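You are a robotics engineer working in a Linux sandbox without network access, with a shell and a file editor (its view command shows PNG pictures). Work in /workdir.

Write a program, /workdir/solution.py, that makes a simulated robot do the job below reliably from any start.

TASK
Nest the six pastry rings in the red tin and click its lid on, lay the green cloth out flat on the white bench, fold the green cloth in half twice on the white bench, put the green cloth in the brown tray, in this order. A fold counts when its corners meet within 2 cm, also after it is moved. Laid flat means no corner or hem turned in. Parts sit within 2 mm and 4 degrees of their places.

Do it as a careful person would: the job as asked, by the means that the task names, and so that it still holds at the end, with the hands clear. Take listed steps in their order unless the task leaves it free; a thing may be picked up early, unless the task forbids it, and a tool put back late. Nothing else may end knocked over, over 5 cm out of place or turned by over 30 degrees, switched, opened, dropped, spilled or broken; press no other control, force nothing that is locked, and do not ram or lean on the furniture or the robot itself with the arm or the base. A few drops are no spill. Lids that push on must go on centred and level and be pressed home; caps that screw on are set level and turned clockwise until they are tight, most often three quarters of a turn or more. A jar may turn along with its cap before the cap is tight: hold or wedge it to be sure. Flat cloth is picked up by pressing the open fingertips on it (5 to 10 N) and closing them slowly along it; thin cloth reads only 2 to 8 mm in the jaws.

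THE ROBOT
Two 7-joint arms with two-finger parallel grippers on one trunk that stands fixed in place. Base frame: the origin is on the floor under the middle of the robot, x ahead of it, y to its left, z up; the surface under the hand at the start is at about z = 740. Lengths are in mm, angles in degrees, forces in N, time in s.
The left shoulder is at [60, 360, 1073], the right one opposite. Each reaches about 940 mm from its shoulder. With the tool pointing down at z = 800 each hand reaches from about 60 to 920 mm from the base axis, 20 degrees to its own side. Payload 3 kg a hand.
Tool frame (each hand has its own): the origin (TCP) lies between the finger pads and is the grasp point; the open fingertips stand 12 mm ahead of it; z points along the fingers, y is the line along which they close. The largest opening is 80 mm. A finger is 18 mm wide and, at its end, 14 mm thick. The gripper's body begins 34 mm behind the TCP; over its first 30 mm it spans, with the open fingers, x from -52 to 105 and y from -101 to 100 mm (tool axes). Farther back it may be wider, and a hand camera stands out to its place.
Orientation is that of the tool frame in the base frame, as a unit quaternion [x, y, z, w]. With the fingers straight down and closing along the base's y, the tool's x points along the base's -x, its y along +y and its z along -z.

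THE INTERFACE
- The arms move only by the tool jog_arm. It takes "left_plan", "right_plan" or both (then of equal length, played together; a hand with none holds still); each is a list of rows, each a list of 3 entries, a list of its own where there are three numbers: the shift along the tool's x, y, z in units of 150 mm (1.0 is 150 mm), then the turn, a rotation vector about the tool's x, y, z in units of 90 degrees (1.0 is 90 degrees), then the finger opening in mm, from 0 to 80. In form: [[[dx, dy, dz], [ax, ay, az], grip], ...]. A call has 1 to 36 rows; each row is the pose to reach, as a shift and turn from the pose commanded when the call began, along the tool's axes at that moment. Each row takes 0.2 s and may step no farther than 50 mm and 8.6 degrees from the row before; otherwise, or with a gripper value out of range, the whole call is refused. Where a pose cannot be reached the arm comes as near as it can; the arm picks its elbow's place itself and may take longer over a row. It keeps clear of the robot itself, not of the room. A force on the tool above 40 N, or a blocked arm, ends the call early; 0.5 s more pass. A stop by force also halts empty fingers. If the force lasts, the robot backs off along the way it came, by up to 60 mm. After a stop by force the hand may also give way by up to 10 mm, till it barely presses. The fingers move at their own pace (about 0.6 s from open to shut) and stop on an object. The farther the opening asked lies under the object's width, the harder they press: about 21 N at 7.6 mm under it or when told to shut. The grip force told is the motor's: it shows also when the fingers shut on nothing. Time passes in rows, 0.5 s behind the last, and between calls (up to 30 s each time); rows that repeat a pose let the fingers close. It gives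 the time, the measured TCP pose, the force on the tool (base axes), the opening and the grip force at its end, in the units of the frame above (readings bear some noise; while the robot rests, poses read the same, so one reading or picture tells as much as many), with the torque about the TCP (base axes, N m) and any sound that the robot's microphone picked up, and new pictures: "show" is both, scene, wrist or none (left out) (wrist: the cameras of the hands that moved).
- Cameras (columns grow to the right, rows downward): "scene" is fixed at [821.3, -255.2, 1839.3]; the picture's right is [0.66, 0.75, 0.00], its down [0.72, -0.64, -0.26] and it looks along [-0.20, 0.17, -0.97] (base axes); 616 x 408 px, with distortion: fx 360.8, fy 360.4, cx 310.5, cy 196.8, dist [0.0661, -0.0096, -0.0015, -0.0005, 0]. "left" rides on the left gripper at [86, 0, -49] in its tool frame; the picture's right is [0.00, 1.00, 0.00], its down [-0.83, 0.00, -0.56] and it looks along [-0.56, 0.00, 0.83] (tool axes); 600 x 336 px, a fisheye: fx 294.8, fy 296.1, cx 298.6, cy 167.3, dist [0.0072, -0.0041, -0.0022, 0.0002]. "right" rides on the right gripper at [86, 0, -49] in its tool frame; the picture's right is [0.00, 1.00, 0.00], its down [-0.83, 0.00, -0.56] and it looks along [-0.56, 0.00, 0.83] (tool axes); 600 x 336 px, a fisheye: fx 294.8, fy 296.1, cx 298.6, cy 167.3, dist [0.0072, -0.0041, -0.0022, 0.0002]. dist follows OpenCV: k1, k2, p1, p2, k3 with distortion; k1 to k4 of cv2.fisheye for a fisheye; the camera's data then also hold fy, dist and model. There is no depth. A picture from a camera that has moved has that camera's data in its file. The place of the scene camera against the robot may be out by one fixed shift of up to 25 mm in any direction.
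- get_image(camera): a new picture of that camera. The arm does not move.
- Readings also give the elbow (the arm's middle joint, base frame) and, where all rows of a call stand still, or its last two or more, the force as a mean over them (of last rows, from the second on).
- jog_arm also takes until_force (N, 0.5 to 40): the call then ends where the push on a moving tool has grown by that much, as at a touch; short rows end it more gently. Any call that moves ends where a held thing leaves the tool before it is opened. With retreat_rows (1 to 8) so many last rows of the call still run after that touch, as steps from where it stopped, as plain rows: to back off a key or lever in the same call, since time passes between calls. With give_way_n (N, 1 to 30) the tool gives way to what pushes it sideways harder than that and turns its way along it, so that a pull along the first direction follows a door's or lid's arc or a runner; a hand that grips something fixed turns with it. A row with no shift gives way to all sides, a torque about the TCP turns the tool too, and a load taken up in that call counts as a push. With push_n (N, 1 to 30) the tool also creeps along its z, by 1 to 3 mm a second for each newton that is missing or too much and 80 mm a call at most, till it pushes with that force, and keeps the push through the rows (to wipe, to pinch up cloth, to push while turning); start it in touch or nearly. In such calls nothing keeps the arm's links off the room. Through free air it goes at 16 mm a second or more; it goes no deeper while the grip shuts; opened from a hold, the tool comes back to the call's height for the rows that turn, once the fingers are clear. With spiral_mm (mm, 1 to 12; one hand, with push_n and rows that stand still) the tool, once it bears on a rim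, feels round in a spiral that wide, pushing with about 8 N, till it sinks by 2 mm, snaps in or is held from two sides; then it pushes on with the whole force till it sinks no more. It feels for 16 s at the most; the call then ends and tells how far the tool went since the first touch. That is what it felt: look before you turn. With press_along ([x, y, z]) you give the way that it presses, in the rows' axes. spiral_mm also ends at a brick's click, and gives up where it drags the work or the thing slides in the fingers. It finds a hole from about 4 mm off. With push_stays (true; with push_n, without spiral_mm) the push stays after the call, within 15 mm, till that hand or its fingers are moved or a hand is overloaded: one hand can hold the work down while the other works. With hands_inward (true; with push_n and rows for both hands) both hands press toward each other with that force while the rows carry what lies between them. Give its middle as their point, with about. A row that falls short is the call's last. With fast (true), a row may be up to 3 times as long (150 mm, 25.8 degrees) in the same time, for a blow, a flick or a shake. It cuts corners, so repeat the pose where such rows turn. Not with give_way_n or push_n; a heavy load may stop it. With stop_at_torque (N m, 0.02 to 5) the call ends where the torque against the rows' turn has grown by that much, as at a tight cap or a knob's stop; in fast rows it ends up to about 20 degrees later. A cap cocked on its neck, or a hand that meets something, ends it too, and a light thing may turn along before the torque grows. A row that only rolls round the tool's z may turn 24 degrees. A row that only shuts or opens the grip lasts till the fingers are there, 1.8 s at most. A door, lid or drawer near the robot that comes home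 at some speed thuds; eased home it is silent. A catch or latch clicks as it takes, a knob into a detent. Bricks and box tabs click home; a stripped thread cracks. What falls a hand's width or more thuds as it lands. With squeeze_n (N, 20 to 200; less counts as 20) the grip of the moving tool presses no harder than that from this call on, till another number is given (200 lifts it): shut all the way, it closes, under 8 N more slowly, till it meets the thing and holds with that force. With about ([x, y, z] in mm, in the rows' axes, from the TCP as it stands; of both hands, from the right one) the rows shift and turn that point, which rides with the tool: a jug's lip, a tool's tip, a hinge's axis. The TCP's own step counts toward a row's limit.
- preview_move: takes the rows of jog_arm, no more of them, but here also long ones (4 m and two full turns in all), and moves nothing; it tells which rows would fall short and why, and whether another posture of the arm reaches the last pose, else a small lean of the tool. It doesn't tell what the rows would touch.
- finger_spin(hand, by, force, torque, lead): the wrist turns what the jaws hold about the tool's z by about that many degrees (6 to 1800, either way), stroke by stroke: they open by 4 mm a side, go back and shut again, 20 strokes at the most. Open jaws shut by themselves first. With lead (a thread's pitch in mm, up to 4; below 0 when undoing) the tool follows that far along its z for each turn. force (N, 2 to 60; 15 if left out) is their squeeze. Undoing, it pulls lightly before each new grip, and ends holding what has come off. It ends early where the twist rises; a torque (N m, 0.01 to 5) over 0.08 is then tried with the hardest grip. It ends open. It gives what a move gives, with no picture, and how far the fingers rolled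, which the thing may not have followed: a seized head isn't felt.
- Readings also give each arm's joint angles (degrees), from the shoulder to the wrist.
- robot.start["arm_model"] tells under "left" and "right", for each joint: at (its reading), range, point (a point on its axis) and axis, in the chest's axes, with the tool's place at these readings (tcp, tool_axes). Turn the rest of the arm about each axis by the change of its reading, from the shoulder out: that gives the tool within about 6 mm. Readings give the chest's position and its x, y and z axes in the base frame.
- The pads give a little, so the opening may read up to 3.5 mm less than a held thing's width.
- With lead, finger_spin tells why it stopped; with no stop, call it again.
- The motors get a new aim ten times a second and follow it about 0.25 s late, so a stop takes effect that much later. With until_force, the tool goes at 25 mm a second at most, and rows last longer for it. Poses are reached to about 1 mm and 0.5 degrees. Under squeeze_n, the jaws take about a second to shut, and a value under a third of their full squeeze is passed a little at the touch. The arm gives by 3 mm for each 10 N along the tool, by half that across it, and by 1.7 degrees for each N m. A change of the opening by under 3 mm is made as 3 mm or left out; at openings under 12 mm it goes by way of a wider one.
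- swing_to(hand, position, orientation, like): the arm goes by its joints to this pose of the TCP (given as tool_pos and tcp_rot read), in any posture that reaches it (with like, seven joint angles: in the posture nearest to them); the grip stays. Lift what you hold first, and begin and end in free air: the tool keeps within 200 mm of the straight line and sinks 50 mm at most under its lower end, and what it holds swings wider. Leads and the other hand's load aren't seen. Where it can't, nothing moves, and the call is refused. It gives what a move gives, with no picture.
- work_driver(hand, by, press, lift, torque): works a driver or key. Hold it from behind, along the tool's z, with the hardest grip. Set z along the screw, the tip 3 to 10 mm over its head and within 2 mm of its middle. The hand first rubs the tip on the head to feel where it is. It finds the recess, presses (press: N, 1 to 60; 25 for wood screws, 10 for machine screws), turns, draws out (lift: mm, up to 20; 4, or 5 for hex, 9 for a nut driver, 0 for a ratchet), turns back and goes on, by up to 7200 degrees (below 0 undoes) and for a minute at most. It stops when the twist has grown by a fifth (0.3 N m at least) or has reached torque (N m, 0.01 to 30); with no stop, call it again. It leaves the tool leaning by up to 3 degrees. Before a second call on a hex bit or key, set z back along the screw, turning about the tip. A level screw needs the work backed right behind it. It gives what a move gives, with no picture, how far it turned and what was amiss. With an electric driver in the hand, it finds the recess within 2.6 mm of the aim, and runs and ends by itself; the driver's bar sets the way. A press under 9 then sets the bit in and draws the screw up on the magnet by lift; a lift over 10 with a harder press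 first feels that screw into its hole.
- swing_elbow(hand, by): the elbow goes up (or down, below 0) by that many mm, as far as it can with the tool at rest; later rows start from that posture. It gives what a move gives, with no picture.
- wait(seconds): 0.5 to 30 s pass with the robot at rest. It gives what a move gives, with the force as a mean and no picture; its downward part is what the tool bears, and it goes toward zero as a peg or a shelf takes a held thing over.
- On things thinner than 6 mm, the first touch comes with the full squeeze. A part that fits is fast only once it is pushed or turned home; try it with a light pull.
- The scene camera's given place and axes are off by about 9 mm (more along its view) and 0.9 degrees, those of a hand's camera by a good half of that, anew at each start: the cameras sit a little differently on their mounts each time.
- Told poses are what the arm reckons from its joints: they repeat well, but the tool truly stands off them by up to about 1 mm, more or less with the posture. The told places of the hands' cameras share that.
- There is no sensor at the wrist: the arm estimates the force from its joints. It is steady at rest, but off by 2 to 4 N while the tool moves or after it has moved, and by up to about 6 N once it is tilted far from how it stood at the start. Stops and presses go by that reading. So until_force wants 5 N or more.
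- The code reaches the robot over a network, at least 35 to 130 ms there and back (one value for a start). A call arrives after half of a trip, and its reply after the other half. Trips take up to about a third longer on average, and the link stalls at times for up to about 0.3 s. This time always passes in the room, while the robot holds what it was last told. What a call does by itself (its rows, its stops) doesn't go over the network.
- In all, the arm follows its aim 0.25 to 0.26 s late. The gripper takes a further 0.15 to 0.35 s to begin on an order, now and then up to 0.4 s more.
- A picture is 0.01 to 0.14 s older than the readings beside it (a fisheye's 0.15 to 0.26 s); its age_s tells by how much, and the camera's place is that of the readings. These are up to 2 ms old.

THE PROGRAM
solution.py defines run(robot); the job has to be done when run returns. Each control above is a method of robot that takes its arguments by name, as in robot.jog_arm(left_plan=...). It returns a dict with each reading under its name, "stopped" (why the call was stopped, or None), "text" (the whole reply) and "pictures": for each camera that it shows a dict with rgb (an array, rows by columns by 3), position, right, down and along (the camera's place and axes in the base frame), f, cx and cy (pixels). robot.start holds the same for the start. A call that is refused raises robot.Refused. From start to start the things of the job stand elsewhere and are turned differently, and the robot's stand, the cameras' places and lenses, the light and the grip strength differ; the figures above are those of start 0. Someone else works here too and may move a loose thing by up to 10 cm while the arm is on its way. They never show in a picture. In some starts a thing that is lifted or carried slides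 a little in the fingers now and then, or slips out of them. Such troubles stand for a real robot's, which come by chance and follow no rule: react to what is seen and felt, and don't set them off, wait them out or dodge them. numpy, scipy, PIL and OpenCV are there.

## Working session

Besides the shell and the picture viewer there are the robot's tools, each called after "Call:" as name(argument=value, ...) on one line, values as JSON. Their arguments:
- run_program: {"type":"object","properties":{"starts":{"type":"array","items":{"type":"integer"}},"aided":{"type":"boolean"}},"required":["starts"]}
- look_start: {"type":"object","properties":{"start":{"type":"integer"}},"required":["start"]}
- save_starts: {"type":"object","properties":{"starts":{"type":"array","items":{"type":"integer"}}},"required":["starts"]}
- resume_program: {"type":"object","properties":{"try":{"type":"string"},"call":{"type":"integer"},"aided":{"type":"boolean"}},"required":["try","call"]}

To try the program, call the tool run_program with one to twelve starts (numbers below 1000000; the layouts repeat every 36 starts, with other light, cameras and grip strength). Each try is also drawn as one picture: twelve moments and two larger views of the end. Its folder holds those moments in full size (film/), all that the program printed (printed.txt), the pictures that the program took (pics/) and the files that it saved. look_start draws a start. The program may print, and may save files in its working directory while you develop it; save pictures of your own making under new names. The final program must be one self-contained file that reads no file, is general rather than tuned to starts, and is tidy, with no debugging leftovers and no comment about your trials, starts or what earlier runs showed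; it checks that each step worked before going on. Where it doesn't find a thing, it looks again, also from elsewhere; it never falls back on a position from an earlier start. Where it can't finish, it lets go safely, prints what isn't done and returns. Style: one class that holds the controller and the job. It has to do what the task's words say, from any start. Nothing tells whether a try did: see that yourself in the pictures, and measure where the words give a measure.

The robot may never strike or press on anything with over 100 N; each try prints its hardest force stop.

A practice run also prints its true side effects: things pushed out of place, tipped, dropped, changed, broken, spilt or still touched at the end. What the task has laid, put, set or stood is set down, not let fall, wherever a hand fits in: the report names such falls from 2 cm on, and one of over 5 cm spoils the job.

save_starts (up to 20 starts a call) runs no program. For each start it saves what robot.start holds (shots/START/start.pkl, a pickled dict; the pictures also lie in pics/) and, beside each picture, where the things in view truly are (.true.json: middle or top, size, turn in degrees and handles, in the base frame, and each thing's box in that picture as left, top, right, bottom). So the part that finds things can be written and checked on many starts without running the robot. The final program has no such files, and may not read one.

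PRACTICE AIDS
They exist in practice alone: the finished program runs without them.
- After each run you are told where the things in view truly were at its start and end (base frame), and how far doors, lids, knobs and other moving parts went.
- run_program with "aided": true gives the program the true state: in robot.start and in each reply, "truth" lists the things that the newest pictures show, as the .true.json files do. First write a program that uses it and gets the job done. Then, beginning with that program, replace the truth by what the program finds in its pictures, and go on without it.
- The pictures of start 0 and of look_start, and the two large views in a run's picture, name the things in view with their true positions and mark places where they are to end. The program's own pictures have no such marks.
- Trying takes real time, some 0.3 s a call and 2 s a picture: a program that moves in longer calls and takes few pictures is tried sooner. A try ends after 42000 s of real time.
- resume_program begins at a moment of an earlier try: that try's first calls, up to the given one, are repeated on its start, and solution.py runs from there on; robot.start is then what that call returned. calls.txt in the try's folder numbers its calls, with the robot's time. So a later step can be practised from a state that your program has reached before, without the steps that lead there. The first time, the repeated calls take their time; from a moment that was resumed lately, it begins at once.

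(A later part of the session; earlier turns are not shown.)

```bash
cd /workdir; cat src/10_head.py src/20_cloth_vision.py
```

```text
"""Nest the pastry rings, close the tin, then spread, fold and stow the cloth.

Lengths are in mm and angles in degrees, in the robot's base frame.  A pose is
[x, y, z, yaw, tilt, roll]: all angles zero is the tool pointing down with its
camera on the robot's side, and a positive tilt raises the camera's side.
"""
from collections import namedtuple
from contextlib import suppress
from itertools import combinations
from types import SimpleNamespace

import cv2
import numpy as np
from scipy.ndimage import gaussian_filter1d, minimum_filter1d
from scipy.optimize import least_squares
from scipy.spatial.transform import Rotation

LEFT, RIGHT = "left", "right"
HANDS = (LEFT, RIGHT)
SIDE = {LEFT: 1, RIGHT: -1}
OTHER = {LEFT: RIGHT, RIGHT: LEFT}
DOWN = np.diag([-1.0, 1.0, -1.0])
UP = np.array([0.0, 0.0, 1.0])

BENCH_Z = 740.0
TIP = 12.0                  # fingertips ahead of the TCP
CAMERA = np.array([86.0, 0.0, -49.0])       # a hand's camera, in its tool frame
TILTS = (0, 10, 19, 27)     # a leaning hand reaches farther
TIN_FLOOR = 3.0
LID_SEAT = 10.0             # the closed lid's lower edge above the bench
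KNOB_TOP = 49.0
KNOB = 22.0
SAFE_Z = 880.0              # a hand at this height clears all that lies on the bench

LENGTH, BREADTH = 490.0, 350.0      # of the cloth
DIAGONAL = float(np.hypot(LENGTH, BREADTH))
PRESS_Z = BENCH_Z + TIP     # the TCP when the fingertips touch the bench
CORNER_DEPTH = 34.0         # how far from its tip a corner is pinched
INSET = CORNER_DEPTH / np.sqrt(2)       # and how far that is from its hems
MARGIN = 11.0               # how far the lower layer stands out at one corner after the first fold
CORNER_OPENING = 46.0
STRIDE = 68.0               # how far the arms can swing the cloth in one row
LAYER = 2.0                 # the height that a layer of cloth adds
LEAST_GAP = 1.3             # between fingers that hold cloth
TRAY = (320.0, 250.0)
TRAY_FLOOR_Z, TRAY_RIM_Z = BENCH_Z + 4, BENCH_Z + 30

CELL = 2.0                  # maps of the bench: rows along x, columns along y
MAP_ORIGIN = np.array([150.0, -760.0])
MAP_SHAPE = (460, 720)

# Hue range and least saturation of each colour, after white balance.
COLOURS = {
    "teal": (168, 205, 0.25), "pink": (322, 352, 0.22), "orange": (11, 29, 0.42),
    "yellow": (33, 58, 0.30), "green": (95, 134, 0.20), "purple": (245, 290, 0.20),
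    "red": (349, 372, 0.26), "brown": (0, 34, 0.19), "cloth": (115, 166, 0.17),
}
# Colour, radius and height of the round things; for the tin, of its red band.
ROUND = {
    "teal": ("teal", 11.4, 30.0), "pink": ("pink", 14.8, 30.0),
    "orange": ("orange", 18.3, 30.0), "yellow": ("yellow", 21.8, 30.0),
    "green": ("green", 25.3, 30.0), "purple": ("purple", 28.8, 30.0),
    "lid": ("red", 36.4, 28.4), "tin": ("red", 36.1, 10.3),
}
RINGS = ("teal", "pink", "orange", "yellow", "green", "purple")

# Both hands at once: their middle, the heading of the line from the right hand to the left,
# their distance, how far each is turned toward the other, and how far both lean about the line.
Pair = namedtuple("Pair", "x y z line span left_toe right_toe pitch", defaults=(90.0, 90.0, 0.0))

# How a corner is held for a fold: how far the hand is turned toward the other, its opening, how far it
# stands from the side, and, to take the cloth and to let go, how far from the hem and how far it leans.
Grip = namedtuple("Grip", "toe opening side taking leaving")
ONE_LAYER = Grip(45, CORNER_OPENING, INSET, (INSET, 0.0), (INSET, 0.0))
OPEN_SIDE = Grip(90, 57.0, 22, (41.5, -1.5), (68, 0.0))
CREASE_SIDE = Grip(90, 55.0, 15, (42.5, 0.0), (68, 0.3))


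class Failed(Exception):
    """A step of the job could not be done."""


# ---------------------------------------------------------------- geometry

def unit(v):
    v = np.asarray(v, float)
    return v / np.maximum(np.linalg.norm(v, axis=-1, keepdims=True), 1e-9)


def heading(v):
    return float(np.degrees(np.arctan2(v[1], v[0])))


def direction(angle):
    return np.array([np.cos(np.radians(angle)), np.sin(np.radians(angle))])


def across(v):
    """The plane vector v turned a quarter turn to the left."""
    return np.array([-v[1], v[0]])


def wrap(angle, period=360.0):
    return (angle + period / 2) % period - period / 2


def pose_at(xy, z, yaw=0.0, tilt=0.0, roll=0.0):
    return np.array([xy[0], xy[1], z, yaw, tilt, roll], float)


def raised(pose, z):
    return np.r_[pose[:2], z, pose[3:]]


def shifted(pose, by):
    return pose + np.r_[by, np.zeros(6 - len(by))]


def tool_axes(pose):
    """The tool's axes in the base frame, as columns."""
    (sa, sb, sc), (ca, cb, cc) = np.sin(np.radians(pose[3:])), np.cos(np.radians(pose[3:]))
    return np.array([[ca * cb, ca * sb * sc - sa * cc, ca * sb * cc + sa * sc],
                     [sa * cb, sa * sb * sc + ca * cc, sa * sb * cc - ca * sc],
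                     [-sb, cb * sc, cb * cc]]) @ DOWN


def turned(pose, pivot, angle):
    """A pose leaned by an angle about a level axis through its TCP."""
    turn = Rotation.from_rotvec(np.r_[pivot, 0.0] * angle, degrees=True).as_matrix()
    yaw, tilt, roll = Rotation.from_matrix(turn @ tool_axes(pose) @ DOWN).as_euler("ZYX", degrees=True)
    return np.r_[pose[:3], pose[3] + wrap(yaw - pose[3]), tilt, roll]


def underside(pose):
    """The height of the lowest corner of the gripper's body."""
    body = np.array([[x, y, -34.0] for x in (-52, 105) for y in (-100, 100)])
    return pose[2] + (body @ tool_axes(pose)[2]).min()


# ---------------------------------------------------------------- pictures

def lens_angle(shot, theta):
    k, t2 = shot.dist, theta * theta
    return theta * (1 + t2 * (k[0] + t2 * (k[1] + t2 * (k[2] + t2 * k[3]))))


def project(shot, points):
    """Pixels at which a hand camera sees points."""
    local = (np.asarray(points, float) - shot.eye) @ shot.axes.T
    radial = np.maximum(np.hypot(local[..., 0], local[..., 1]), 1e-9)
    scale = lens_angle(shot, np.minimum(np.arctan2(radial, local[..., 2]), 1.6)) / radial
    return local[..., :2] * scale[..., None] * shot.focal + shot.centre


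def unproject(shot, pixels, z):
    """Where the rays through pixels meet the level z."""
    plane = (np.asarray(pixels, float) - shot.centre) / shot.focal
    seen = np.maximum(np.linalg.norm(plane, axis=-1), 1e-9)
    theta = seen
    for _ in range(4):
        theta = theta + seen - lens_angle(shot, theta)
    rays = np.concatenate([plane * (np.sin(theta) / seen)[..., None],
                           np.cos(theta)[..., None]], axis=-1) @ shot.axes
    return shot.eye + rays * ((z - shot.eye[2]) / np.minimum(rays[..., 2:], -1e-3))


def sample(image, pixels, outside=0.0):
    """An image's values at pixels, interpolated."""
    flat = np.asarray(pixels, np.float32).reshape(-1, 2)
    rows = np.resize(flat, (-(-len(flat) // 512), 512, 2))
    values = cv2.remap(image, rows, None, cv2.INTER_LINEAR,
                       borderMode=cv2.BORDER_CONSTANT, borderValue=outside)
    return values.ravel()[:len(flat)].reshape(np.shape(pixels)[:-1])


def correct_mount(shot, offset):
    """Applies a calibration: the mount's shift and turn, and how far blur moves an edge."""
    shot.eye = shot.told_eye + offset[:3] @ shot.told_axes
    shot.axes = Rotation.from_rotvec(offset[3:6], degrees=True).as_matrix() @ shot.told_axes
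    shot.fringe = offset[6]


def bench_tint(rgb):
    """The colour cast of a picture that shows mostly bench."""
    pixels = rgb[20:240:4, 60:-60:4].reshape(-1, 3).astype(np.float32) + 1
    pixels = pixels[pixels.mean(axis=1) > np.percentile(pixels.mean(axis=1), 55)]
    return np.median(pixels / pixels.mean(axis=1, keepdims=True), axis=0)


def make_shot(picture, hand, pose, gap, tint, offset):
    """A hand camera's picture, white-balanced, with its geometry and blind spots."""
    rgb = cv2.GaussianBlur(picture["rgb"].astype(np.float32), (0, 0), 0.7) / tint
    hsv = cv2.cvtColor((rgb / 255).astype(np.float32), cv2.COLOR_RGB2HSV)
    light = (picture["rgb"] / (255 * tint)).astype(np.float32) ** 2.2
    shot = SimpleNamespace(
        purity=cv2.GaussianBlur(np.ptp(light, axis=2), (0, 0), 0.7) * 400,
        hand=hand, pose=pose, hue=hsv[..., 0], saturation=hsv[..., 1],
        chroma=np.ptp(rgb, axis=2).astype(np.float32), grey=rgb.mean(axis=2).astype(np.float32),
        told_eye=np.array(picture["position"], float),
        told_axes=np.array([picture["right"], picture["down"], picture["along"]], float),
        focal=np.array([picture["f"], picture["fy"]]), dist=picture["dist"],
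        centre=np.array([picture["cx"], picture["cy"]]), masks={}, lookups={})
    correct_mount(shot, offset)
    blind = np.zeros(shot.hue.shape, np.uint8)
    for side in (-1, 1):
        finger = np.array([[x, side * (gap / 2 + y), z] for x in (-11, 11)
                           for y, z in ((0, 13), (15, 13), (0, -14), (20, -6), (42, -34))])
        hull = cv2.convexHull(project(shot, pose[:3] + finger @ tool_axes(pose).T).astype(np.int32))
        cv2.fillConvexPoly(blind, hull, 1)
    blind = cv2.dilate(blind, np.ones((3, 3), np.uint8), iterations=5 if offset.any() else 16)
    rows, columns = np.indices(blind.shape)
    blind[np.hypot(columns - shot.centre[0], rows - shot.centre[1]) > 305] = 1
    shot.visible = (1 - blind).astype(np.float32)
    return shot


def colour_mask(shot, colour):
    if colour not in shot.masks:
        low, high, saturation = COLOURS[colour]
        mask = ((shot.hue - low) % 360 < high - low) & (shot.saturation > saturation)
        shot.masks[colour] = (mask & (shot.chroma > 5)).astype(np.float32)
    return shot.masks[colour]


def to_cells(xy):
    """Map pixels (column, row) of places on the bench."""
    return ((np.asarray(xy)[..., :2] - MAP_ORIGIN) / CELL)[..., ::-1]


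def to_bench(cells):
    return np.asarray(cells, float)[..., ::-1] * CELL + MAP_ORIGIN


def map_of(shot, image, z=BENCH_Z + 2):
    """An image of a shot, laid out on the bench's map."""
    if z not in shot.lookups:
        xy = to_bench(np.indices(MAP_SHAPE)[::-1].transpose(1, 2, 0))
        shot.lookups[z] = project(shot, np.dstack([xy, np.full(MAP_SHAPE, z)])).astype(np.float32)
    return cv2.remap(image, shot.lookups[z], None, cv2.INTER_LINEAR)


def disc(size):
    return cv2.getStructuringElement(cv2.MORPH_ELLIPSE, (size, size))


# ---------------------------------------------------------------- round things

def label(name):
    return name + " ring" if name in RINGS else name


def width(name):
    """How wide a thing is where it is held."""
    return KNOB if name == "lid" else 2 * ROUND[name][1]


def hold_height(name):
    """The TCP above the foot of a held thing."""
    return 47.0 if name == "lid" else 32.0


def close_views(grasp):
    """Poses above a grasp, to either side, from which the camera sees the thing's wall well."""
    axes = tool_axes(grasp)
    behind = np.linalg.norm((axes @ CAMERA)[:2])
    aside = np.sqrt(max(0.0, (84 + 1.2 * grasp[4]) ** 2 - behind ** 2))
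    return [shifted(grasp, side * axes[:, 1] + 48 * UP) for side in {-aside, aside}]


def sight(shot, point):
    """The level direction in which a camera sees a point."""
    return unit((point - shot.eye) * [1, 1, 0])


def cross_bearings(shots, readings, point=None):
    """A vector, and the error along the line of sight that its readings in several shots share."""
    sights = [sight(shot, readings[0] if point is None else point) for shot in shots]
    terms = np.vstack([np.c_[np.eye(3), along] for along in sights])
    solution = np.linalg.lstsq(terms, np.ravel(readings), rcond=None)[0]
    return np.r_[solution[:2], readings[0][2]], solution[3]


def outline(shot, name, foot, axis=UP):
    """Points on a round thing's silhouette, from its foot, and their normals in the picture."""
    _, radius, height = ROUND[name]
    first = unit(np.cross(axis, [0.3, 1.0, 0.7]))
    angles = np.linspace(0, 2 * np.pi, 64, endpoint=False)[:, None]
    radial = np.cos(angles) * first + np.sin(angles) * np.cross(axis, first)
    view = shot.eye - foot
    along = view @ axis
    facing = radial @ view > radius
    on_foot = facing if along > 0 else ~facing
    on_top = ~facing if along > height else facing
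    if 0 < along <= height:
        on_foot = on_top = facing
    if name == "tin":
        on_top = np.zeros_like(facing)
    nested = name in RINGS and abs(foot[2] - BENCH_Z - TIN_FLOOR) < 1e-6
    if nested:                              # the tin hides the lower part of the wall
        on_foot = np.zeros_like(facing)
    points = [radial[on_foot] * radius, radial[on_top] * radius + axis * height]
    tangents = [np.cross(axis, radial[on_foot]), np.cross(axis, radial[on_top])]
    level = view - along * axis
    if np.linalg.norm(level) > radius + 1:
        cosine = radius / np.linalg.norm(level)
        steps = np.arange(17.5 if nested else 2.5, height - 1, 3.0)[:, None]
        for side in (-1, 1):
            edge = cosine * unit(level) + side * np.sqrt(1 - cosine ** 2) * np.cross(axis, unit(level))
            points.append(edge * radius + steps * axis)
            tangents.append(np.tile(axis, (len(steps), 1)))
    points, tangents = np.vstack(points), np.vstack(tangents)
    pixels = project(shot, foot + points)
    normals = unit(project(shot, foot + points + 0.2 * tangents) - pixels)[:, ::-1] * [1, -1]
    outward = pixels - project(shot, foot + axis * height / 2)
    return points, normals * np.sign((normals * outward).sum(axis=1))[:, None]


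def find_edges(shot, name, foot, axis=UP, reach=4.0):
    """Pairs a thing's silhouette with the edges of its colour in the picture."""
    points, normals = outline(shot, name, foot, axis)
    if len(points) < 8:
        return SimpleNamespace(points=points[:0], normals=normals[:0], pixels=normals[:0], seen=0)
    pixels = project(shot, foot + points)
    steps = np.arange(-reach - 3, reach + 3.1, 0.5)
    lines = pixels[:, None] + steps[:, None] * normals[:, None]
    seen = sample(shot.visible, lines[:, [len(steps) // 2 - 6, len(steps) // 2 + 6]]).min(axis=1) > 0.9
    total = np.cumsum(sample(colour_mask(shot, ROUND[name][0]), lines), axis=1)
    drop = (2 * total[:, 4:-4] - total[:, :-8] - total[:, 8:]) / 4
    best = np.argmax(drop - 0.02 * np.abs(steps[4:-4]), axis=1)
    rows = np.arange(len(points))
    chroma = sample(shot.purity, lines)
    window = np.clip(best[:, None] + np.arange(-1, 9), 0, len(steps) - 2)
    fall = np.maximum(chroma[rows[:, None], window] - chroma[rows[:, None], window + 1], 0) ** 2
    shift = ((steps[window] + 0.25) * fall).sum(axis=1) / np.maximum(fall.sum(axis=1), 1e-6)
    found = pixels + shift[:, None] * normals
    good = seen & (drop[rows, best] > 0.5) & (fall.sum(axis=1) > 0.02) & (sample(shot.visible, found) > 0.9)
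    return SimpleNamespace(points=points[good], normals=normals[good], pixels=found[good],
                           seen=int(seen.sum()))


def edge_errors(shot, edges, foot, turn=None):
    points = edges.points if turn is None else edges.points @ turn.T
    return ((project(shot, foot + points) - edges.pixels) * edges.normals).sum(axis=1) + shot.fringe
< truncated lines 344-410 >
...d(shot, name, middle - axis * height / 2, axis=axis, hinges=[UP],
                                      reaches=(12, 6, 3, 2)))
    return max((fit for fit in fits if fit.match > 0.65), key=lambda fit: fit.match, default=None)


def hide_round(shot, name, foot, axis):
    """Marks what a round thing covers in a picture as not visible."""
    hull = cv2.convexHull(project(shot, foot + outline(shot, name, foot, axis)[0]).astype(np.int32))
    cv2.fillConvexPoly(shot.visible, hull, 0.0)
    cv2.polylines(shot.visible, [hull], True, 0.0, 5)


def adjust_mounts(shots, places, offsets):
    """Refines the cameras' mounts and the things' places together, from many views."""
    names, hands = list(places), sorted({shot.hand for shot in shots})
    prior = np.tile([0.1] * 3 + [1.0] * 4, len(hands))
    x = np.r_[np.ravel([offsets[hand] for hand in hands]), np.ravel([places[n][:2] for n in names])]

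    def unpack(x):
        mounts = dict(zip(hands, x[:len(prior)].reshape(-1, 7)))
        for shot in shots:
            correct_mount(shot, mounts[shot.hand])
        return mounts, {n: np.r_[xy, BENCH_Z] for n, xy in zip(names, x[len(prior):].reshape(-1, 2))}

    def errors(x):
        feet = unpack(x)[1]
        return np.concatenate([edge_errors(shot, edges, feet[name]) for shot, name, edges in pairs]
                              + [prior * x[:len(prior)], 0.01 * (x - first)])

    for slack in (25, 6):
        feet, pairs, first = unpack(x)[1], [], x.copy()
        for shot in shots:
            for name in names:
                fit = fit_round(shot, name, feet[name], reaches=(12, 4, 2))
                if fit.match > 0.6 and name != "tin" and np.linalg.norm(fit.foot - feet[name]) < slack:
                    pairs.append((shot, name, find_edges(shot, name, fit.foot, reach=2)))
        result = least_squares(errors, x, loss="soft_l1", f_scale=0.5, max_nfev=30, x_scale="jac")
        x = result.x
    return unpack(x)


# ---------------------------------------------------------------- the cloth in pictures

def colour_map(shots, colour, z=BENCH_Z + 2):
    """The map cells that have a colour, and those that are seen at all."""
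    seen = sum(map_of(shot, shot.visible, z) for shot in shots)
    coloured = sum(map_of(shot, colour_mask(shot, colour) * shot.visible, z) for shot in shots)
    mask = (coloured > np.maximum(0.5 * seen, 0.3)).astype(np.uint8)
    mask = cv2.morphologyEx(cv2.morphologyEx(mask, cv2.MORPH_OPEN, disc(3)), cv2.MORPH_CLOSE, disc(3))
    return mask, seen > 0.5


def border(mask):
    """The outline, anticlockwise in even steps, of a map's largest patch; None if that is small."""
    contours = cv2.findContours(mask, cv2.RETR_EXTERNAL, cv2.CHAIN_APPROX_NONE)[0]
    contour = max(contours, key=cv2.contourArea, default=None)
    if contour is None or cv2.contourArea(contour) * CELL ** 2 < 4000:
        return None
    points = to_bench(contour[:, 0])
    points = gaussian_filter1d(points, 1.2, axis=0, mode="wrap")
    if area(points) < 0:
        points = points[::-1]
    closed = np.vstack([points, points[:1]])
    run = np.r_[0, np.cumsum(np.linalg.norm(np.diff(closed, axis=0), axis=1))]
    steps = np.arange(0, run[-1] - 1, CELL)
    points = np.c_[np.interp(steps, run, closed[:, 0]), np.interp(steps, run, closed[:, 1])]
    tangents = unit(np.roll(points, -2, axis=0) - np.roll(points, 2, axis=0))
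    return points + 0.45 * CELL * tangents[:, ::-1] * [1, -1]


def cross(a, b):
    return a[..., 0] * b[..., 1] - a[..., 1] * b[..., 0]


def area(points):
    return cross(points, np.roll(points, -1, axis=0)).sum() / 2


def fit_line(points):
    """A point on the line through these points, and its direction from the first to the last."""
    middle = points.mean(axis=0)
    along = np.linalg.svd(points - middle)[2][0]
    return middle, along * np.sign((points[-1] - points[0]) @ along)


def meet(first, second):
    """Where two lines cross."""
    return first[0] + first[1] * cross(second[0] - first[0], second[1]) / cross(first[1], second[1])


def find_corners(points):
    """The jutting corners of an outline."""
    ahead, behind = (unit(np.roll(points, -step, axis=0) - points) for step in (14, -14))
    angles = np.degrees(np.arctan2(cross(ahead, behind), (ahead * behind).sum(axis=1))) % 360
    corners = []
    for index in np.flatnonzero((angles < 135) & (angles == minimum_filter1d(angles, 29, mode="wrap"))):
        sides = [np.take(points, index + way * np.arange(3, 22), axis=0, mode="wrap") for way in (1, -1)]
        lines = [fit_line(side) for side in sides]
        angle = np.degrees(np.arccos(np.clip(lines[0][1] @ lines[1][1], -1, 1)))
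        apex = meet(*lines) if 25 < angle < 150 else points[index]
        blunt = float(np.linalg.norm(apex - points[index]))
        rough = max(np.abs(cross(side - line[0], line[1])).max() for side, line in zip(sides, lines))
        corners.append(SimpleNamespace(
            tip=apex if blunt < 5 else points[index], angle=angle, blunt=blunt,
            inward=unit(ahead[index] + behind[index]), flaw=blunt + rough + abs(angle - 90) / 4))
    return corners


def nearest(points, places):
    """The points of an outline that are nearest to some places."""
    return points[np.linalg.norm(points - np.asarray(places)[..., None, :], axis=-1).argmin(axis=-1)]


def depth_in(points, xy):
    """How far a place lies inside an outline; below 0, outside."""
    return cv2.pointPolygonTest(points.astype(np.float32), (float(xy[0]), float(xy[1])), True)


def fit_rectangle(points, snap=24.0):
    """The four straight sides that fit an outline; its corners go anticlockwise, a long side first.

    Where the outline has a sharp corner close by, that is taken.
    """
    box = cv2.boxPoints(cv2.minAreaRect(points.astype(np.float32))).astype(float)
    box = box if area(box) > 0 else box[::-1]
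    box = np.roll(box, -int(np.linalg.norm(box[1] - box[0]) < np.linalg.norm(box[2] - box[1])), axis=0)
    lines = [fit_line(nearest(points, np.linspace(a, b, 40)[3:-3])) for a, b in zip(box, np.roll(box, -1, axis=0))]
    corners = box
    if all(cross(lines[i - 1][1], lines[i][1]) > 0.8 for i in range(4)):
        corners = np.array([meet(lines[i - 1], lines[i]) for i in range(4)])
    sharp = [corner for corner in find_corners(points) if abs(corner.angle - 90) < 20 and corner.blunt < 7]
    matches = [[corner.tip for corner in sharp if np.linalg.norm(corner.tip - xy) < snap] for xy in corners]
    corners = np.array([tips[0] if tips else xy for tips, xy in zip(matches, corners)])
    sides = np.roll(corners, -1, axis=0) - corners
    return SimpleNamespace(
        corners=corners, middle=corners.mean(axis=0), axis=wrap(heading(sides[0] - sides[2]), 180),
        lengths=np.linalg.norm(sides[::2], axis=1), breadths=np.linalg.norm(sides[1::2], axis=1),
        rough=max(abs(depth_in(corners, xy)) for xy in points[::3]), sharp=all(matches),
        blunt=np.linalg.norm(nearest(points, corners) - corners, axis=1).max())


def measures(rectangle, length, breadth, under, over):
    """Whether an outline is a clean rectangle whose sides are this long, within a margin."""
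    errors = np.r_[rectangle.lengths - length, rectangle.breadths - breadth]
    return -under < errors.min() and errors.max() < over and rectangle.rough < 14 and rectangle.blunt < 20


def lies_flat(points):
    """Whether an outline is that of the whole cloth, with no corner or hem turned in."""
    rectangle = fit_rectangle(points)
    return area(points) > 0.94 * LENGTH * BREADTH and measures(rectangle, LENGTH, BREADTH, 12, 20) and rectangle.sharp


def ahead(pair, distance, z):
    """A pair shifted forward, square to its line, and set at a height."""
    x, y = np.array(pair[:2]) + distance * direction(pair.line - 90)
    return pair._replace(x=x, y=y, z=z)


def splay(span):
    """The tilt that keeps the wrists apart when the hands are this close."""
    return float(np.clip((span - 260) / 5, -12, 0))


def inward(line, hand, toe=45.0):
    """The way into the cloth from the corner that a hand holds, if the cloth lies ahead of this line."""
    return direction(line - 90 - SIDE[hand] * toe)


def rear_corners(points, line):
    """The corners of a rectangle's rear side, which runs along about this line, and that side's heading."""
    corners = fit_rectangle(points).corners
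    tips = {hand: corners[np.argmin(corners @ inward(line, hand))] for hand in HANDS}
    return tips, pair_between(tips[LEFT], tips[RIGHT], line).line


def corner_near(shot, xy, way, reach, z=BENCH_Z + 2):
    """The corner of the cloth that lies near a place and leads about this way into the cloth."""
    points = border(colour_map([shot], "cloth", z)[0])
    corners = [corner for corner in ([] if points is None else find_corners(points))
               if corner.inward @ way > 0.85 and np.linalg.norm(corner.tip - xy) < reach]
    if not corners:
        raise Failed("a corner of the cloth is not where it should be")
    return min(corners, key=lambda corner: np.linalg.norm(corner.tip - xy))


def pair_between(left, right, line):
    """The pair with its fingertips on the bench at these places, along about this line."""
    return Pair(*(left + right) / 2, PRESS_Z, line + wrap(heading(left - right) - line), np.linalg.norm(left - right))


def corner_at(points, xy, way):
    """The corner of an outline near a place that leads about this way into it, or else its blunt end there."""
    corners = [corner for corner in find_corners(points)
               if corner.angle < 112 and corner.inward @ way > 0.6 and np.linalg.norm(corner.tip - xy) < 45]
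    if corners:
        return min(corners, key=lambda corner: np.linalg.norm(corner.tip - xy))
    depth = next((depth for depth in range(-20, 200, 2) if depth_in(points, xy + depth * way) > 0), 200)
    return SimpleNamespace(tip=xy + (depth - 6) * way, inward=way, flaw=15 + abs(depth) / 2)


def edge_between(points, corners):
    """An edge of the cloth; its way is 1 if the cloth lies on the robot's side of it, else -1."""
    left, right = sorted(corners, key=lambda corner: -corner.tip[1])
    return SimpleNamespace(
        corners={LEFT: left, RIGHT: right}, flaw=left.flaw + right.flaw,
        length=np.linalg.norm(left.tip - right.tip), line=heading(left.tip - right.tip),
        way=np.sign(cross(left.tip - right.tip, points.mean(axis=0) - right.tip)))


def open_edges(points):
    """The long edges of a cloth that lies nearly open."""
    box = fit_rectangle(points, snap=0).corners
    ways = unit(unit(np.roll(box, 1, axis=0) - box) + unit(np.roll(box, -1, axis=0) - box))
    corners = [corner_at(points, xy, way) for xy, way in zip(box, ways)]
    return [edge_between(points, corners[:2]), edge_between(points, corners[2:])]


def crossing_edges(points):
    """The long edges of a cloth that lies folded along its diagonal.

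    Each runs from one of two peaks, past the notch between them, to the farther end of the fold.
    """
    hull = cv2.convexHull(points.astype(np.float32))[:, 0].astype(float)
    ends = np.array(max(combinations(hull, 2), key=lambda pair: np.linalg.norm(pair[1] - pair[0])))
    along = unit(ends[1] - ends[0])
    runs, heights = (points - ends.mean(axis=0)) @ along, np.abs(cross(along, points - ends[0]))
    depths = np.array([depth_in(hull, xy) for xy in points]) * (heights > 110) * (np.abs(runs) < 110)
    notch, edges = np.argmax(depths), []
    for end, side in ((ends[0], 1), (ends[1], -1)):
        tall = heights * (side * (runs - runs[notch]) >= 0 if depths[notch] > 8 else 1)
        peak = points[tall > tall.max() - 4].mean(axis=0)
        inner = points[np.linalg.norm(points - end, axis=1) < 60].mean(axis=0)
        edge = edge_between(points, [corner_at(points, peak, unit(unit(ends - peak).sum(axis=0))),
                                     corner_at(points, end, unit(inner - end))])
        edge.notch, edge.onward = points[notch], unit(unit(end - points[notch]) + unit(points[notch] - peak))
        if tall.max() > 150 and edge.length > 380:
            edges.append(edge)
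    return edges


def seam_contrast(shot, start, along):
    """How dark a line a picture shows on the cloth, from near a place on in about this direction."""
    steps, offsets = np.arange(0, 90, 2.0), np.arange(-22, 22.1, 1.0)
    contrasts = []
    for angle in np.arange(-12, 12.1, 1.5) + heading(along):
        xy = start + steps[:, None, None] * direction(angle) + offsets[:, None] * across(direction(angle))
        pixels = project(shot, np.dstack([xy, np.full(xy.shape[:2], BENCH_Z + 4)]))
        light = np.log(sample(shot.grey, pixels) + 1)
        cloth = sample(colour_mask(shot, "cloth") * shot.visible, pixels) > 0.9
        darkness = (light[:, :-8] + light[:, 8:]) / 2 - light[:, 4:-4]
        contrasts.append((darkness * cloth[:, :-8] * cloth[:, 8:]).mean(axis=0).max())
    return max(contrasts)


def has_moved(shot, points):
    """Whether a picture shows cloth well outside an earlier outline."""
    mask = colour_map([shot], "cloth")[0] & colour_map([shot], "cloth", BENCH_Z + 24)[0]
    around = np.zeros_like(mask)
    cv2.circle(around, tuple(int(v) for v in to_cells(shot.pose)), int(260 / CELL), 1, -1)
    cv2.fillPoly(around, [to_cells(points).astype(np.int32)], 0)
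    return cv2.morphologyEx(mask & around, cv2.MORPH_OPEN, disc(7)).sum() * CELL ** 2 > 1200


# ---------------------------------------------------------------- the bench and the tray in pictures

def bench_edge(shots, start, outward):
    """Where the bench ends, going from a place on it in a direction."""
    steps = np.arange(0, 560, CELL)
    xy = start + steps[:, None, None] * outward + np.arange(-150, 151, 10)[:, None] * across(outward)
    strength = np.zeros(len(steps) - 6)
    for shot in shots:
        pixels = project(shot, np.dstack([xy, np.full(xy.shape[:2], BENCH_Z)]))
        grey, chroma, seen = (sample(image, pixels) for image in (shot.grey, shot.chroma, shot.visible))
        change = (np.abs(grey[6:] - grey[:-6]) + np.abs(chroma[6:] - chroma[:-6])) / (grey[:-6] + 10)
        strength = np.maximum(strength, np.median(change * (seen[6:] * seen[:-6] > 0.9), axis=1))
    return start + steps[np.argmax(strength > min(0.7 * strength.max(), 0.3))] * outward


def detect_tray(shot):
    """The rectangle of the tray's rim, or None."""
    mask = colour_map([shot], "brown", TRAY_RIM_Z)[0]
    _, labels, stats, _ = cv2.connectedComponentsWithStats(cv2.morphologyEx(mask, cv2.MORPH_CLOSE, disc(7)))
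    for index in 1 + np.argsort(-stats[1:, cv2.CC_STAT_AREA])[:4]:
        points = border((labels == index).astype(np.uint8))
        if points is not None:
            rectangle = fit_rectangle(points, snap=0)
            if np.abs([rectangle.lengths - TRAY[0], rectangle.breadths - TRAY[1]]).max() < 22:
                rectangle.axis = 45 + wrap(rectangle.axis - 45, 180)
                return rectangle
    return None
```

```bash
cd /workdir; cat src/60_cloth.py
```

```text
    # ------------------------------------------------------------ seeing the cloth

    def cloth_outline(self, shots):
        """The cloth's outline in some pictures, and the points at which their view cuts it off."""
        mask, seen = colour_map(shots, "cloth")
        mask[:, int(to_cells([0, self.left_edge - 15])[0]):] = 0
        points = border(mask)
        if points is None:
            return None, []
        clear = cv2.erode(seen.astype(np.uint8), disc(9)).astype(np.float32)
        return points, points[sample(clear, to_cells(points)) < 0.5]

    def see_cloth(self, height=450.0):
        """The whole outline of the cloth as it lies, with the hands off it."""
        spots = [self.cloth] + [self.work + [dx, dy] for dy in (0, -350, 300) for dx in (-100, 150)]
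        for xy in spots:
            shots = []
            for _ in range(4):
                hand = RIGHT if xy[1] < 130 else LEFT
                self.park(OTHER[hand])
                self.grip[hand] = 80.0
                shots.append(self.look_from(hand, self.view_pose(hand, xy, height)))
                points, cut = self.cloth_outline(shots)
                if points is None:
                    break
                self.cloth = points.mean(axis=0)
                if not len(cut) or len(shots) == 4:
                    return points
                xy = (self.cloth + nearest(cut, cut.mean(axis=0))) / 2
        raise Failed("the cloth is not found")

    def is_free(self, xy):
        """Whether fingers can press here: on the bench, clear of the tin and of the tray's rim."""
        return (xy[0] > self.near_edge + 10 and abs(depth_in(self.tray.corners, xy)) > 28
                and np.linalg.norm(xy - self.places["tin"][:2]) > 90)

    # ------------------------------------------------------------ handling the cloth

    def lean(self, hand, pose):
        """This pose, leaning no more than the arm's reach calls for."""
        pivot = across(direction(self.bearing(hand, pose)))
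        poses = [turned(pose, pivot, -angle) for angle in (0, 8, 16, 24, 32, 40, -10, -20)]
        return max((pose for pose in poses if pose is poses[0] or underside(pose) > BENCH_Z + 14),
                   key=lambda pose: min(self.slack(hand, pose), 18))

    def pinch_pose(self, hand, xy, yaw, best_tilt=0.0):
        """A pose within reach that has both fingertips on the bench, either side of a line along the yaw."""
        middle = self.bearing(hand, xy) - SIDE[hand] * 45
        yaw = middle + wrap(yaw - middle)
        return max((pose_at(xy, PRESS_Z, yaw, tilt) for tilt in (best_tilt, 0, 8, -8, 16, -15, 24)),
                   key=lambda pose: min(self.slack(hand, pose), self.slack(hand, raised(pose, 840)), 10))

    def corner_pose(self, hand, corner, depth=CORNER_DEPTH):
        return self.pinch_pose(hand, corner.tip + depth * corner.inward, heading(corner.inward))

    def can_pinch(self, hand, corner):
        pose = self.corner_pose(hand, corner)
        return self.is_free(pose[:2]) and self.slack(hand, pose) > 3

    def pair_poses(self, pair):
        poses = {}
        for hand, toe in ((LEFT, pair.left_toe), (RIGHT, pair.right_toe)):
            xy = np.array(pair[:2]) + SIDE[hand] * pair.span / 2 * direction(pair.line)
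            pose = pose_at(xy, pair.z, pair.line - 90 - SIDE[hand] * toe, splay(pair.span))
            poses[hand] = turned(pose, direction(pair.line), pair.pitch)
        return poses

    def as_held(self, like):
        """A pair like this one, but placed where the hands are."""
        left, right = self.pose(LEFT)[:3], self.pose(RIGHT)[:3]
        return Pair(*(left + right) / 2, heading(left - right), np.linalg.norm((left - right)[:2]), *like[5:])

    def rub(self, openings, ways=None, force=7.5):
        """Presses the fingertips on the cloth and takes them slowly along it to these openings.

        Given a level direction for each, the hands follow it by half of what their fingers close,
        so that the rest of the cloth stays where it is.
        """
        def plan(hand):
            now = min(self.gap(hand), 80)
            gaps = [self.grip[hand]] * 3 + [*np.linspace(now, openings[hand], count)] + [openings[hand]] * 2
            way = np.r_[ways[hand] if ways else (0, 0), 0] @ tool_axes(self.pose(hand)) / 300
            return [[(way * (max(now, 4) - max(before, 4))).tolist(), [0, 0, 0], float(gap)]
                    for before, gap in zip([now] * 4 + gaps[3:], gaps)]

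        count = 2 + int(max(abs(self.gap(hand) - openings[hand]) for hand in openings) / (4 if ways else 9))
        for push in ({"push_n": force}, {}, {}):        # fingers that jam on the bench go on without the push
            self.jog({hand: plan(hand) for hand in openings}, **push)
            if not self.state["stopped"]:
                break
            self.grip.update({hand: min(self.gap(hand), 80) for hand in openings})
        self.grip.update(openings)

    def touch_down(self, poses):
        """From above these poses, sets the open fingertips on the cloth."""
        def descend(height, **options):
            return self.move({hand: [raised(pose, PRESS_Z + height)] for hand, pose in poses.items()}, **options)

        if not descend(34, speed=150, dwell=2):
            raise Failed("the hands did not get to the cloth")
        if descend(12, until_force=8):
            descend(-4, speed=10, until_force=5)

    def pinch(self, poses, ways=None):
        self.touch_down(poses)
        self.rub({hand: 0.0 for hand in poses}, ways, 10.0 if ways else 7.5)
        if not all(LEAST_GAP < self.gap(hand) < 25 for hand in poses):
            self.move({hand: [shifted(self.pose(hand), 6 * UP)] for hand in poses}, speed=40)
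            self.fingers(poses, 20, 40, 40)
            self.lift_hands(poses)
            raise Failed("a pinch missed the cloth")

    def pinch_corner(self, hand, corner, clear=840.0):
        """Pinches a corner, if need be farther in and wider."""
        for depth, opening in ((CORNER_DEPTH, CORNER_OPENING), (42, 60.0), (56, 76.0)):
            pose = self.corner_pose(hand, corner, depth)
            self.grip[hand] = opening
            self.travel(hand, raised(pose, clear), z=clear)
            with suppress(Failed):
                return self.pinch({hand: pose})
        raise Failed("a pinch missed the cloth")

    def hover(self, poses, points, openings):
        """Takes both hands above these poses, checks that the cloth still has this outline, and gives their pictures."""
        apart = 70 * unit((poses[LEFT] - poses[RIGHT])[:2])
        for hand in sorted(HANDS, key=lambda hand: SIDE[hand] * self.pose(hand)[1]):
            self.grip[hand] = openings[hand]
            self.travel(hand, self.lean(hand, raised(shifted(poses[hand], SIDE[hand] * apart), 880)))
        self.move({hand: [raised(pose, 840)] for hand, pose in poses.items()}, dwell=2)
        shots = {hand: self.shoot(hand) for hand in HANDS}
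        if any(has_moved(shot, points) for shot in shots.values()):
            raise Failed("the cloth has been moved")
        return shots

    def lift_hands(self, hands, by=70.0):
        self.move({hand: [self.lean(hand, shifted(self.pose(hand), by * UP))] for hand in hands}, speed=120)

    def holding(self):
        """The hands that hold cloth."""
        return [hand for hand in HANDS if self.grip[hand] < 5 and self.gap(hand) > LEAST_GAP]

    def check_hold(self, hands, arrived=True):
        if set(hands) - set(self.holding()):
            raise Failed("the cloth slipped")
        if not arrived:
            raise Failed("the hands were held up")

    def move_pair(self, *pairs, **options):
        """Takes both hands through some pairs of poses; tells whether they got there."""
        stations = [self.as_held(pairs[0])]
        for pair in pairs:
            count = 1 + int(abs(pair.line - stations[-1].line) / 12)
            stations += [Pair(*row) for row in np.linspace(stations[-1], pair, count + 1)[1:]]
        poses = [self.pair_poses(station) for station in stations[1:]]
        return self.move({hand: [self.lean(hand, pose[hand]) for pose in poses] for hand in HANDS}, **options)

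    def carry_cloth(self, *pairs, stops=False, **options):
        self.check_hold(HANDS, self.move_pair(*pairs, **options) or stops)

    def stretch(self, pair):
        """Goes to a pair's place and takes the hands apart, to its span or until the cloth is taut; gives the span."""
        self.carry_cloth(pair._replace(span=min(self.as_held(pair).span, pair.span - 20) - 15), dwell=2)
        self.carry_cloth(pair, speed=14, until_force=5, stops=True)
        return self.as_held(pair).span - (15 if self.state["stopped"] else 0)

    def swing(self, pairs):
        """Takes both hands quickly through these pairs of poses, one a row."""
        poses = [self.pair_poses(pair) for pair in pairs]
        self.jog({hand: self.rows(hand, [self.lean(hand, pose[hand]) for pose in poses]) for hand in HANDS}, fast=True)
        self.check_hold(HANDS, not self.state["stopped"])

    def lay(self, end, way, hang):
        """Shakes out what hangs this far from both hands and lays it down, going forward (1) or back (-1) to the end.

        It is set swinging first and lands aslant, so that curled corners trail and are not tucked under.
        """
        def at(strides, drop=0.0):
            return ahead(end, way * (strides * STRIDE - hang - 32), BENCH_Z + hang + 32 - drop)

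        self.carry_cloth(at(2, -50), speed=180)
        self.swing([at(2.5, -85), at(1.5, -5)] * 3 + [at(2)] * 6)
        self.swing([at(strides) for strides in (1, 0, 0, 1, 2, 2, 1, 0)]
                   + [at(1, 22), at(2, 108), at(3, 194), at(4, hang - 50)])
        self.carry_cloth(ahead(end, -way * 30, BENCH_Z + 45), ahead(end, 0, PRESS_Z + 10), speed=120, dwell=1)
        self.cloth = np.array(ahead(end, -way * hang / 2, 0)[:2])

    def smooth_corners(self, under=0.0, stroke=14.0):
        """Lets go of two corners, with so much cloth under them, and strokes them outward."""
        poses = {hand: shifted(self.pinch_pose(hand, self.pose(hand)[:2], self.pose(hand)[3]), (1 + under) * UP)
                 for hand in HANDS}
        self.move({hand: [shifted(pose, 6 * UP), pose] for hand, pose in poses.items()}, speed=20)
        self.fingers(HANDS, 16, 32, 48, 48)
        self.move({hand: [shifted(pose, -stroke * direction(pose[3]))] for hand, pose in poses.items()}, speed=30)
        self.lift_hands(HANDS)

    def put_down(self):
        """Lowers whatever cloth the hands hold onto the work place, and frees them."""
        hands = self.holding()
        empty = [hand for hand in HANDS if hand not in hands]
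        if empty:
            self.fingers(empty, 40)
        if len(hands) == 1:
            self.park(empty[0])
        if hands:
            poses = {hand: self.pose(hand) for hand in hands}
            shift = self.work - np.mean([pose[:2] for pose in poses.values()], axis=0)
            top = max(900, *(pose[2] for pose in poses.values()))
            self.move({hand: [self.lean(hand, pose_at(pose[:2] + by, z, pose[3]))
                              for by, z in ((0, top), (shift, top), (shift, 790))] for hand, pose in poses.items()})
            self.fingers(hands, 40, 40)
            self.cloth = self.work
        low = [hand for hand in HANDS if self.pose(hand)[2] < SAFE_Z]
        if low:
            self.lift_hands(low, 90)

    # ------------------------------------------------------------ spreading the cloth

    def trail(self, hand, length):
        """Hangs the cloth from a hand and lays its lower end out on the bench; gives where that should be."""
        side, middle = SIDE[hand], np.array([min(self.work[0], 580), np.clip(self.work[1], -35, 35)])

        def at(offset, height):
            return self.lean(hand, pose_at(middle + [0, side * offset], BENCH_Z + height, -side * 80))

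        here = self.pose(hand)
        self.check_hold([hand], self.go(hand, self.lean(hand, raised(here, max(here[2], 860))),
                                        at(-150, length + 20), dwell=4))
        self.check_hold([hand], self.go(hand, at(20, length - 130), at(0.93 * length - 150, 0.31 * length)))
        return middle - [0, side * 70]

    def take_tail(self, hand):
        """The other hand trails the cloth; this one pinches its free end, which is a corner."""
        length, away = DIAGONAL, np.array([0.0, SIDE[hand]])
        for _ in range(3):
            self.park(hand)
            expected = self.trail(OTHER[hand], length)
            self.grip[hand] = 80.0
            points = self.cloth_outline([self.look_from(hand, self.view_pose(hand, expected, 330))])[0]
            short = 300 if points is None else expected @ away - (points @ away).max()
            if short < 150:
                break
            length -= 0.7 * short
        else:
            raise Failed("the end of the cloth is not found")
        tip = points[np.argmax(points @ away)]
        ends = [corner for corner in find_corners(points) if (tip - corner.tip) @ away < 25
                and corner.inward @ away < -0.3] or [SimpleNamespace(tip=tip, inward=-away, flaw=0)]
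        self.pinch_corner(hand, min(ends, key=lambda corner: corner.flaw - corner.tip @ away / 2))

    def take_anywhere(self, points, attempt):
        """Pinches the cloth at what looks most like a corner, on later attempts elsewhere."""
        middle = points.mean(axis=0)
        spots = sorted(find_corners(points), key=lambda corner: 4 * corner.flaw - np.linalg.norm(corner.tip - middle))[:3]
        spots += [SimpleNamespace(tip=xy - [CORNER_DEPTH, 0], inward=direction(0))
                  for xy in (middle, *(points[::40] + middle) / 2) if depth_in(points, xy) > 20]
        options = [(hand, spot) for spot in spots for hand in [RIGHT if spot.tip[1] < 40 else LEFT]
                   if self.can_pinch(hand, spot)]
        if not options:
            raise Failed("the cloth is out of reach")
        hand, spot = options[attempt % len(options)]
        self.park(OTHER[hand])
        self.pinch_corner(hand, spot, clear=860)

    def hand_over(self, hand):
        """Both hands hold the cloth; the other one lets go, close by this one."""
        other, here = OTHER[hand], self.pose(hand)
        beside = pose_at(here[:2] - [0, SIDE[hand] * 300], here[2] + 90, self.pose(other)[3])
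        self.go(other, self.lean(other, beside))
        self.fingers([other], 20, 40, 40)
        self.lift_hands([other])

    def lay_by_diagonal(self, at_corner):
        """From the hold of one hand, finds two opposite corners and lays the cloth down folded between them."""
        end = Pair(self.work[0] - 150, self.work[1], 0.0, 90.0, DIAGONAL - 42)
        for turn in range(int(at_corner), 5):
            hand = OTHER[self.holding()[0]]
            self.take_tail(hand)
            if turn:
                span = self.stretch(end._replace(x=self.work[0] + 40, z=BENCH_Z + 380))
                if span > LENGTH - 10 * turn:
                    self.lay(end._replace(span=span), -1, 305)
                    return self.smooth_corners()
            self.hand_over(hand)
            self.check_hold([hand])
        raise Failed("the cloth is tangled")

    def choose_edge(self, points, ways):
        """The long edge to take next, or None, given the ways of those taken before.

        Corners straighten while they hang free, so the edge with the better ones is taken, but not over and over.
        Of a cloth folded along its diagonal, it is the edge whose hem is seen to run on over the other layer.
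        """
        share, edges = area(points) / (LENGTH * BREADTH), []
        if share > 0.64:
            edges = sorted(open_edges(points), key=lambda edge: edge.flaw + sum(
                weight * (way == edge.way) for weight, way in zip((18, 40), ways[::-1])))
        elif share > 0.38:
            edges = crossing_edges(points)
            if edges:
                spot = edges[0].notch + 30 * np.mean([edge.onward for edge in edges], axis=0)
                hand = RIGHT if spot[1] < 60 else LEFT
                self.park(OTHER[hand])
                shots = [self.look_from(hand, self.view_pose(hand, spot, 170, yaw)) for yaw in (0, -SIDE[hand] * 165)]
                seams = [sum(seam_contrast(shot, edge.notch + 10 * edge.onward, edge.onward) for shot in shots)
                         for edge in edges]
                edges = [edges[np.argmax(seams)]] if len(edges) > 1 or seams[0] > 0.06 else []
        return next((edge for edge in edges if abs(edge.line - 90) < 58
                     and all(self.can_pinch(hand, edge.corners[hand]) for hand in HANDS)), None)

    def lay_by_edge(self, edge, points):
        """Hangs the cloth from the corners of a long edge and lays it out, the same side up."""
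        self.hover({hand: self.corner_pose(hand, edge.corners[hand]) for hand in HANDS}, points,
                   dict.fromkeys(HANDS, CORNER_OPENING))
        for hand in sorted(HANDS, key=lambda hand: edge.corners[hand].flaw):
            self.pinch_corner(hand, edge.corners[hand])
        self.lift_hands(HANDS, 90)
        hang, toe = BREADTH - 42, 90 + 45 * edge.way
        end = Pair(self.work[0] + edge.way * (BREADTH / 2 - INSET), self.work[1], 0.0, 90.0, LENGTH - 58, toe, toe)
        span = self.stretch(end._replace(x=self.work[0] - edge.way * 50, z=BENCH_Z + hang + 80))
        self.lay(end._replace(span=span), edge.way, hang)
        self.smooth_corners()

    def spread(self):
        """Works on the cloth until it lies flat; gives its outline."""
        ways, mishaps = [], 0
        for _ in range(24):
            try:
                at_corner = len(self.holding()) == 1
                if not at_corner:
                    points = self.see_cloth()
                    if lies_flat(points) and abs(fit_rectangle(points).axis) > 65:
                        return points
                    edge = self.choose_edge(points, ways) if len(ways) < 8 else None
                    if edge is not None:
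                        ways.append(edge.way)
                        self.lay_by_edge(edge, points)
                        continue
                    self.take_anywhere(points, mishaps)
                ways = []
                self.lay_by_diagonal(at_corner)
            except Failed:
                mishaps += 1
                if len(self.holding()) != 1 or mishaps % 3 == 0:
                    self.put_down()
        raise Failed("the cloth does not come to lie flat")
```

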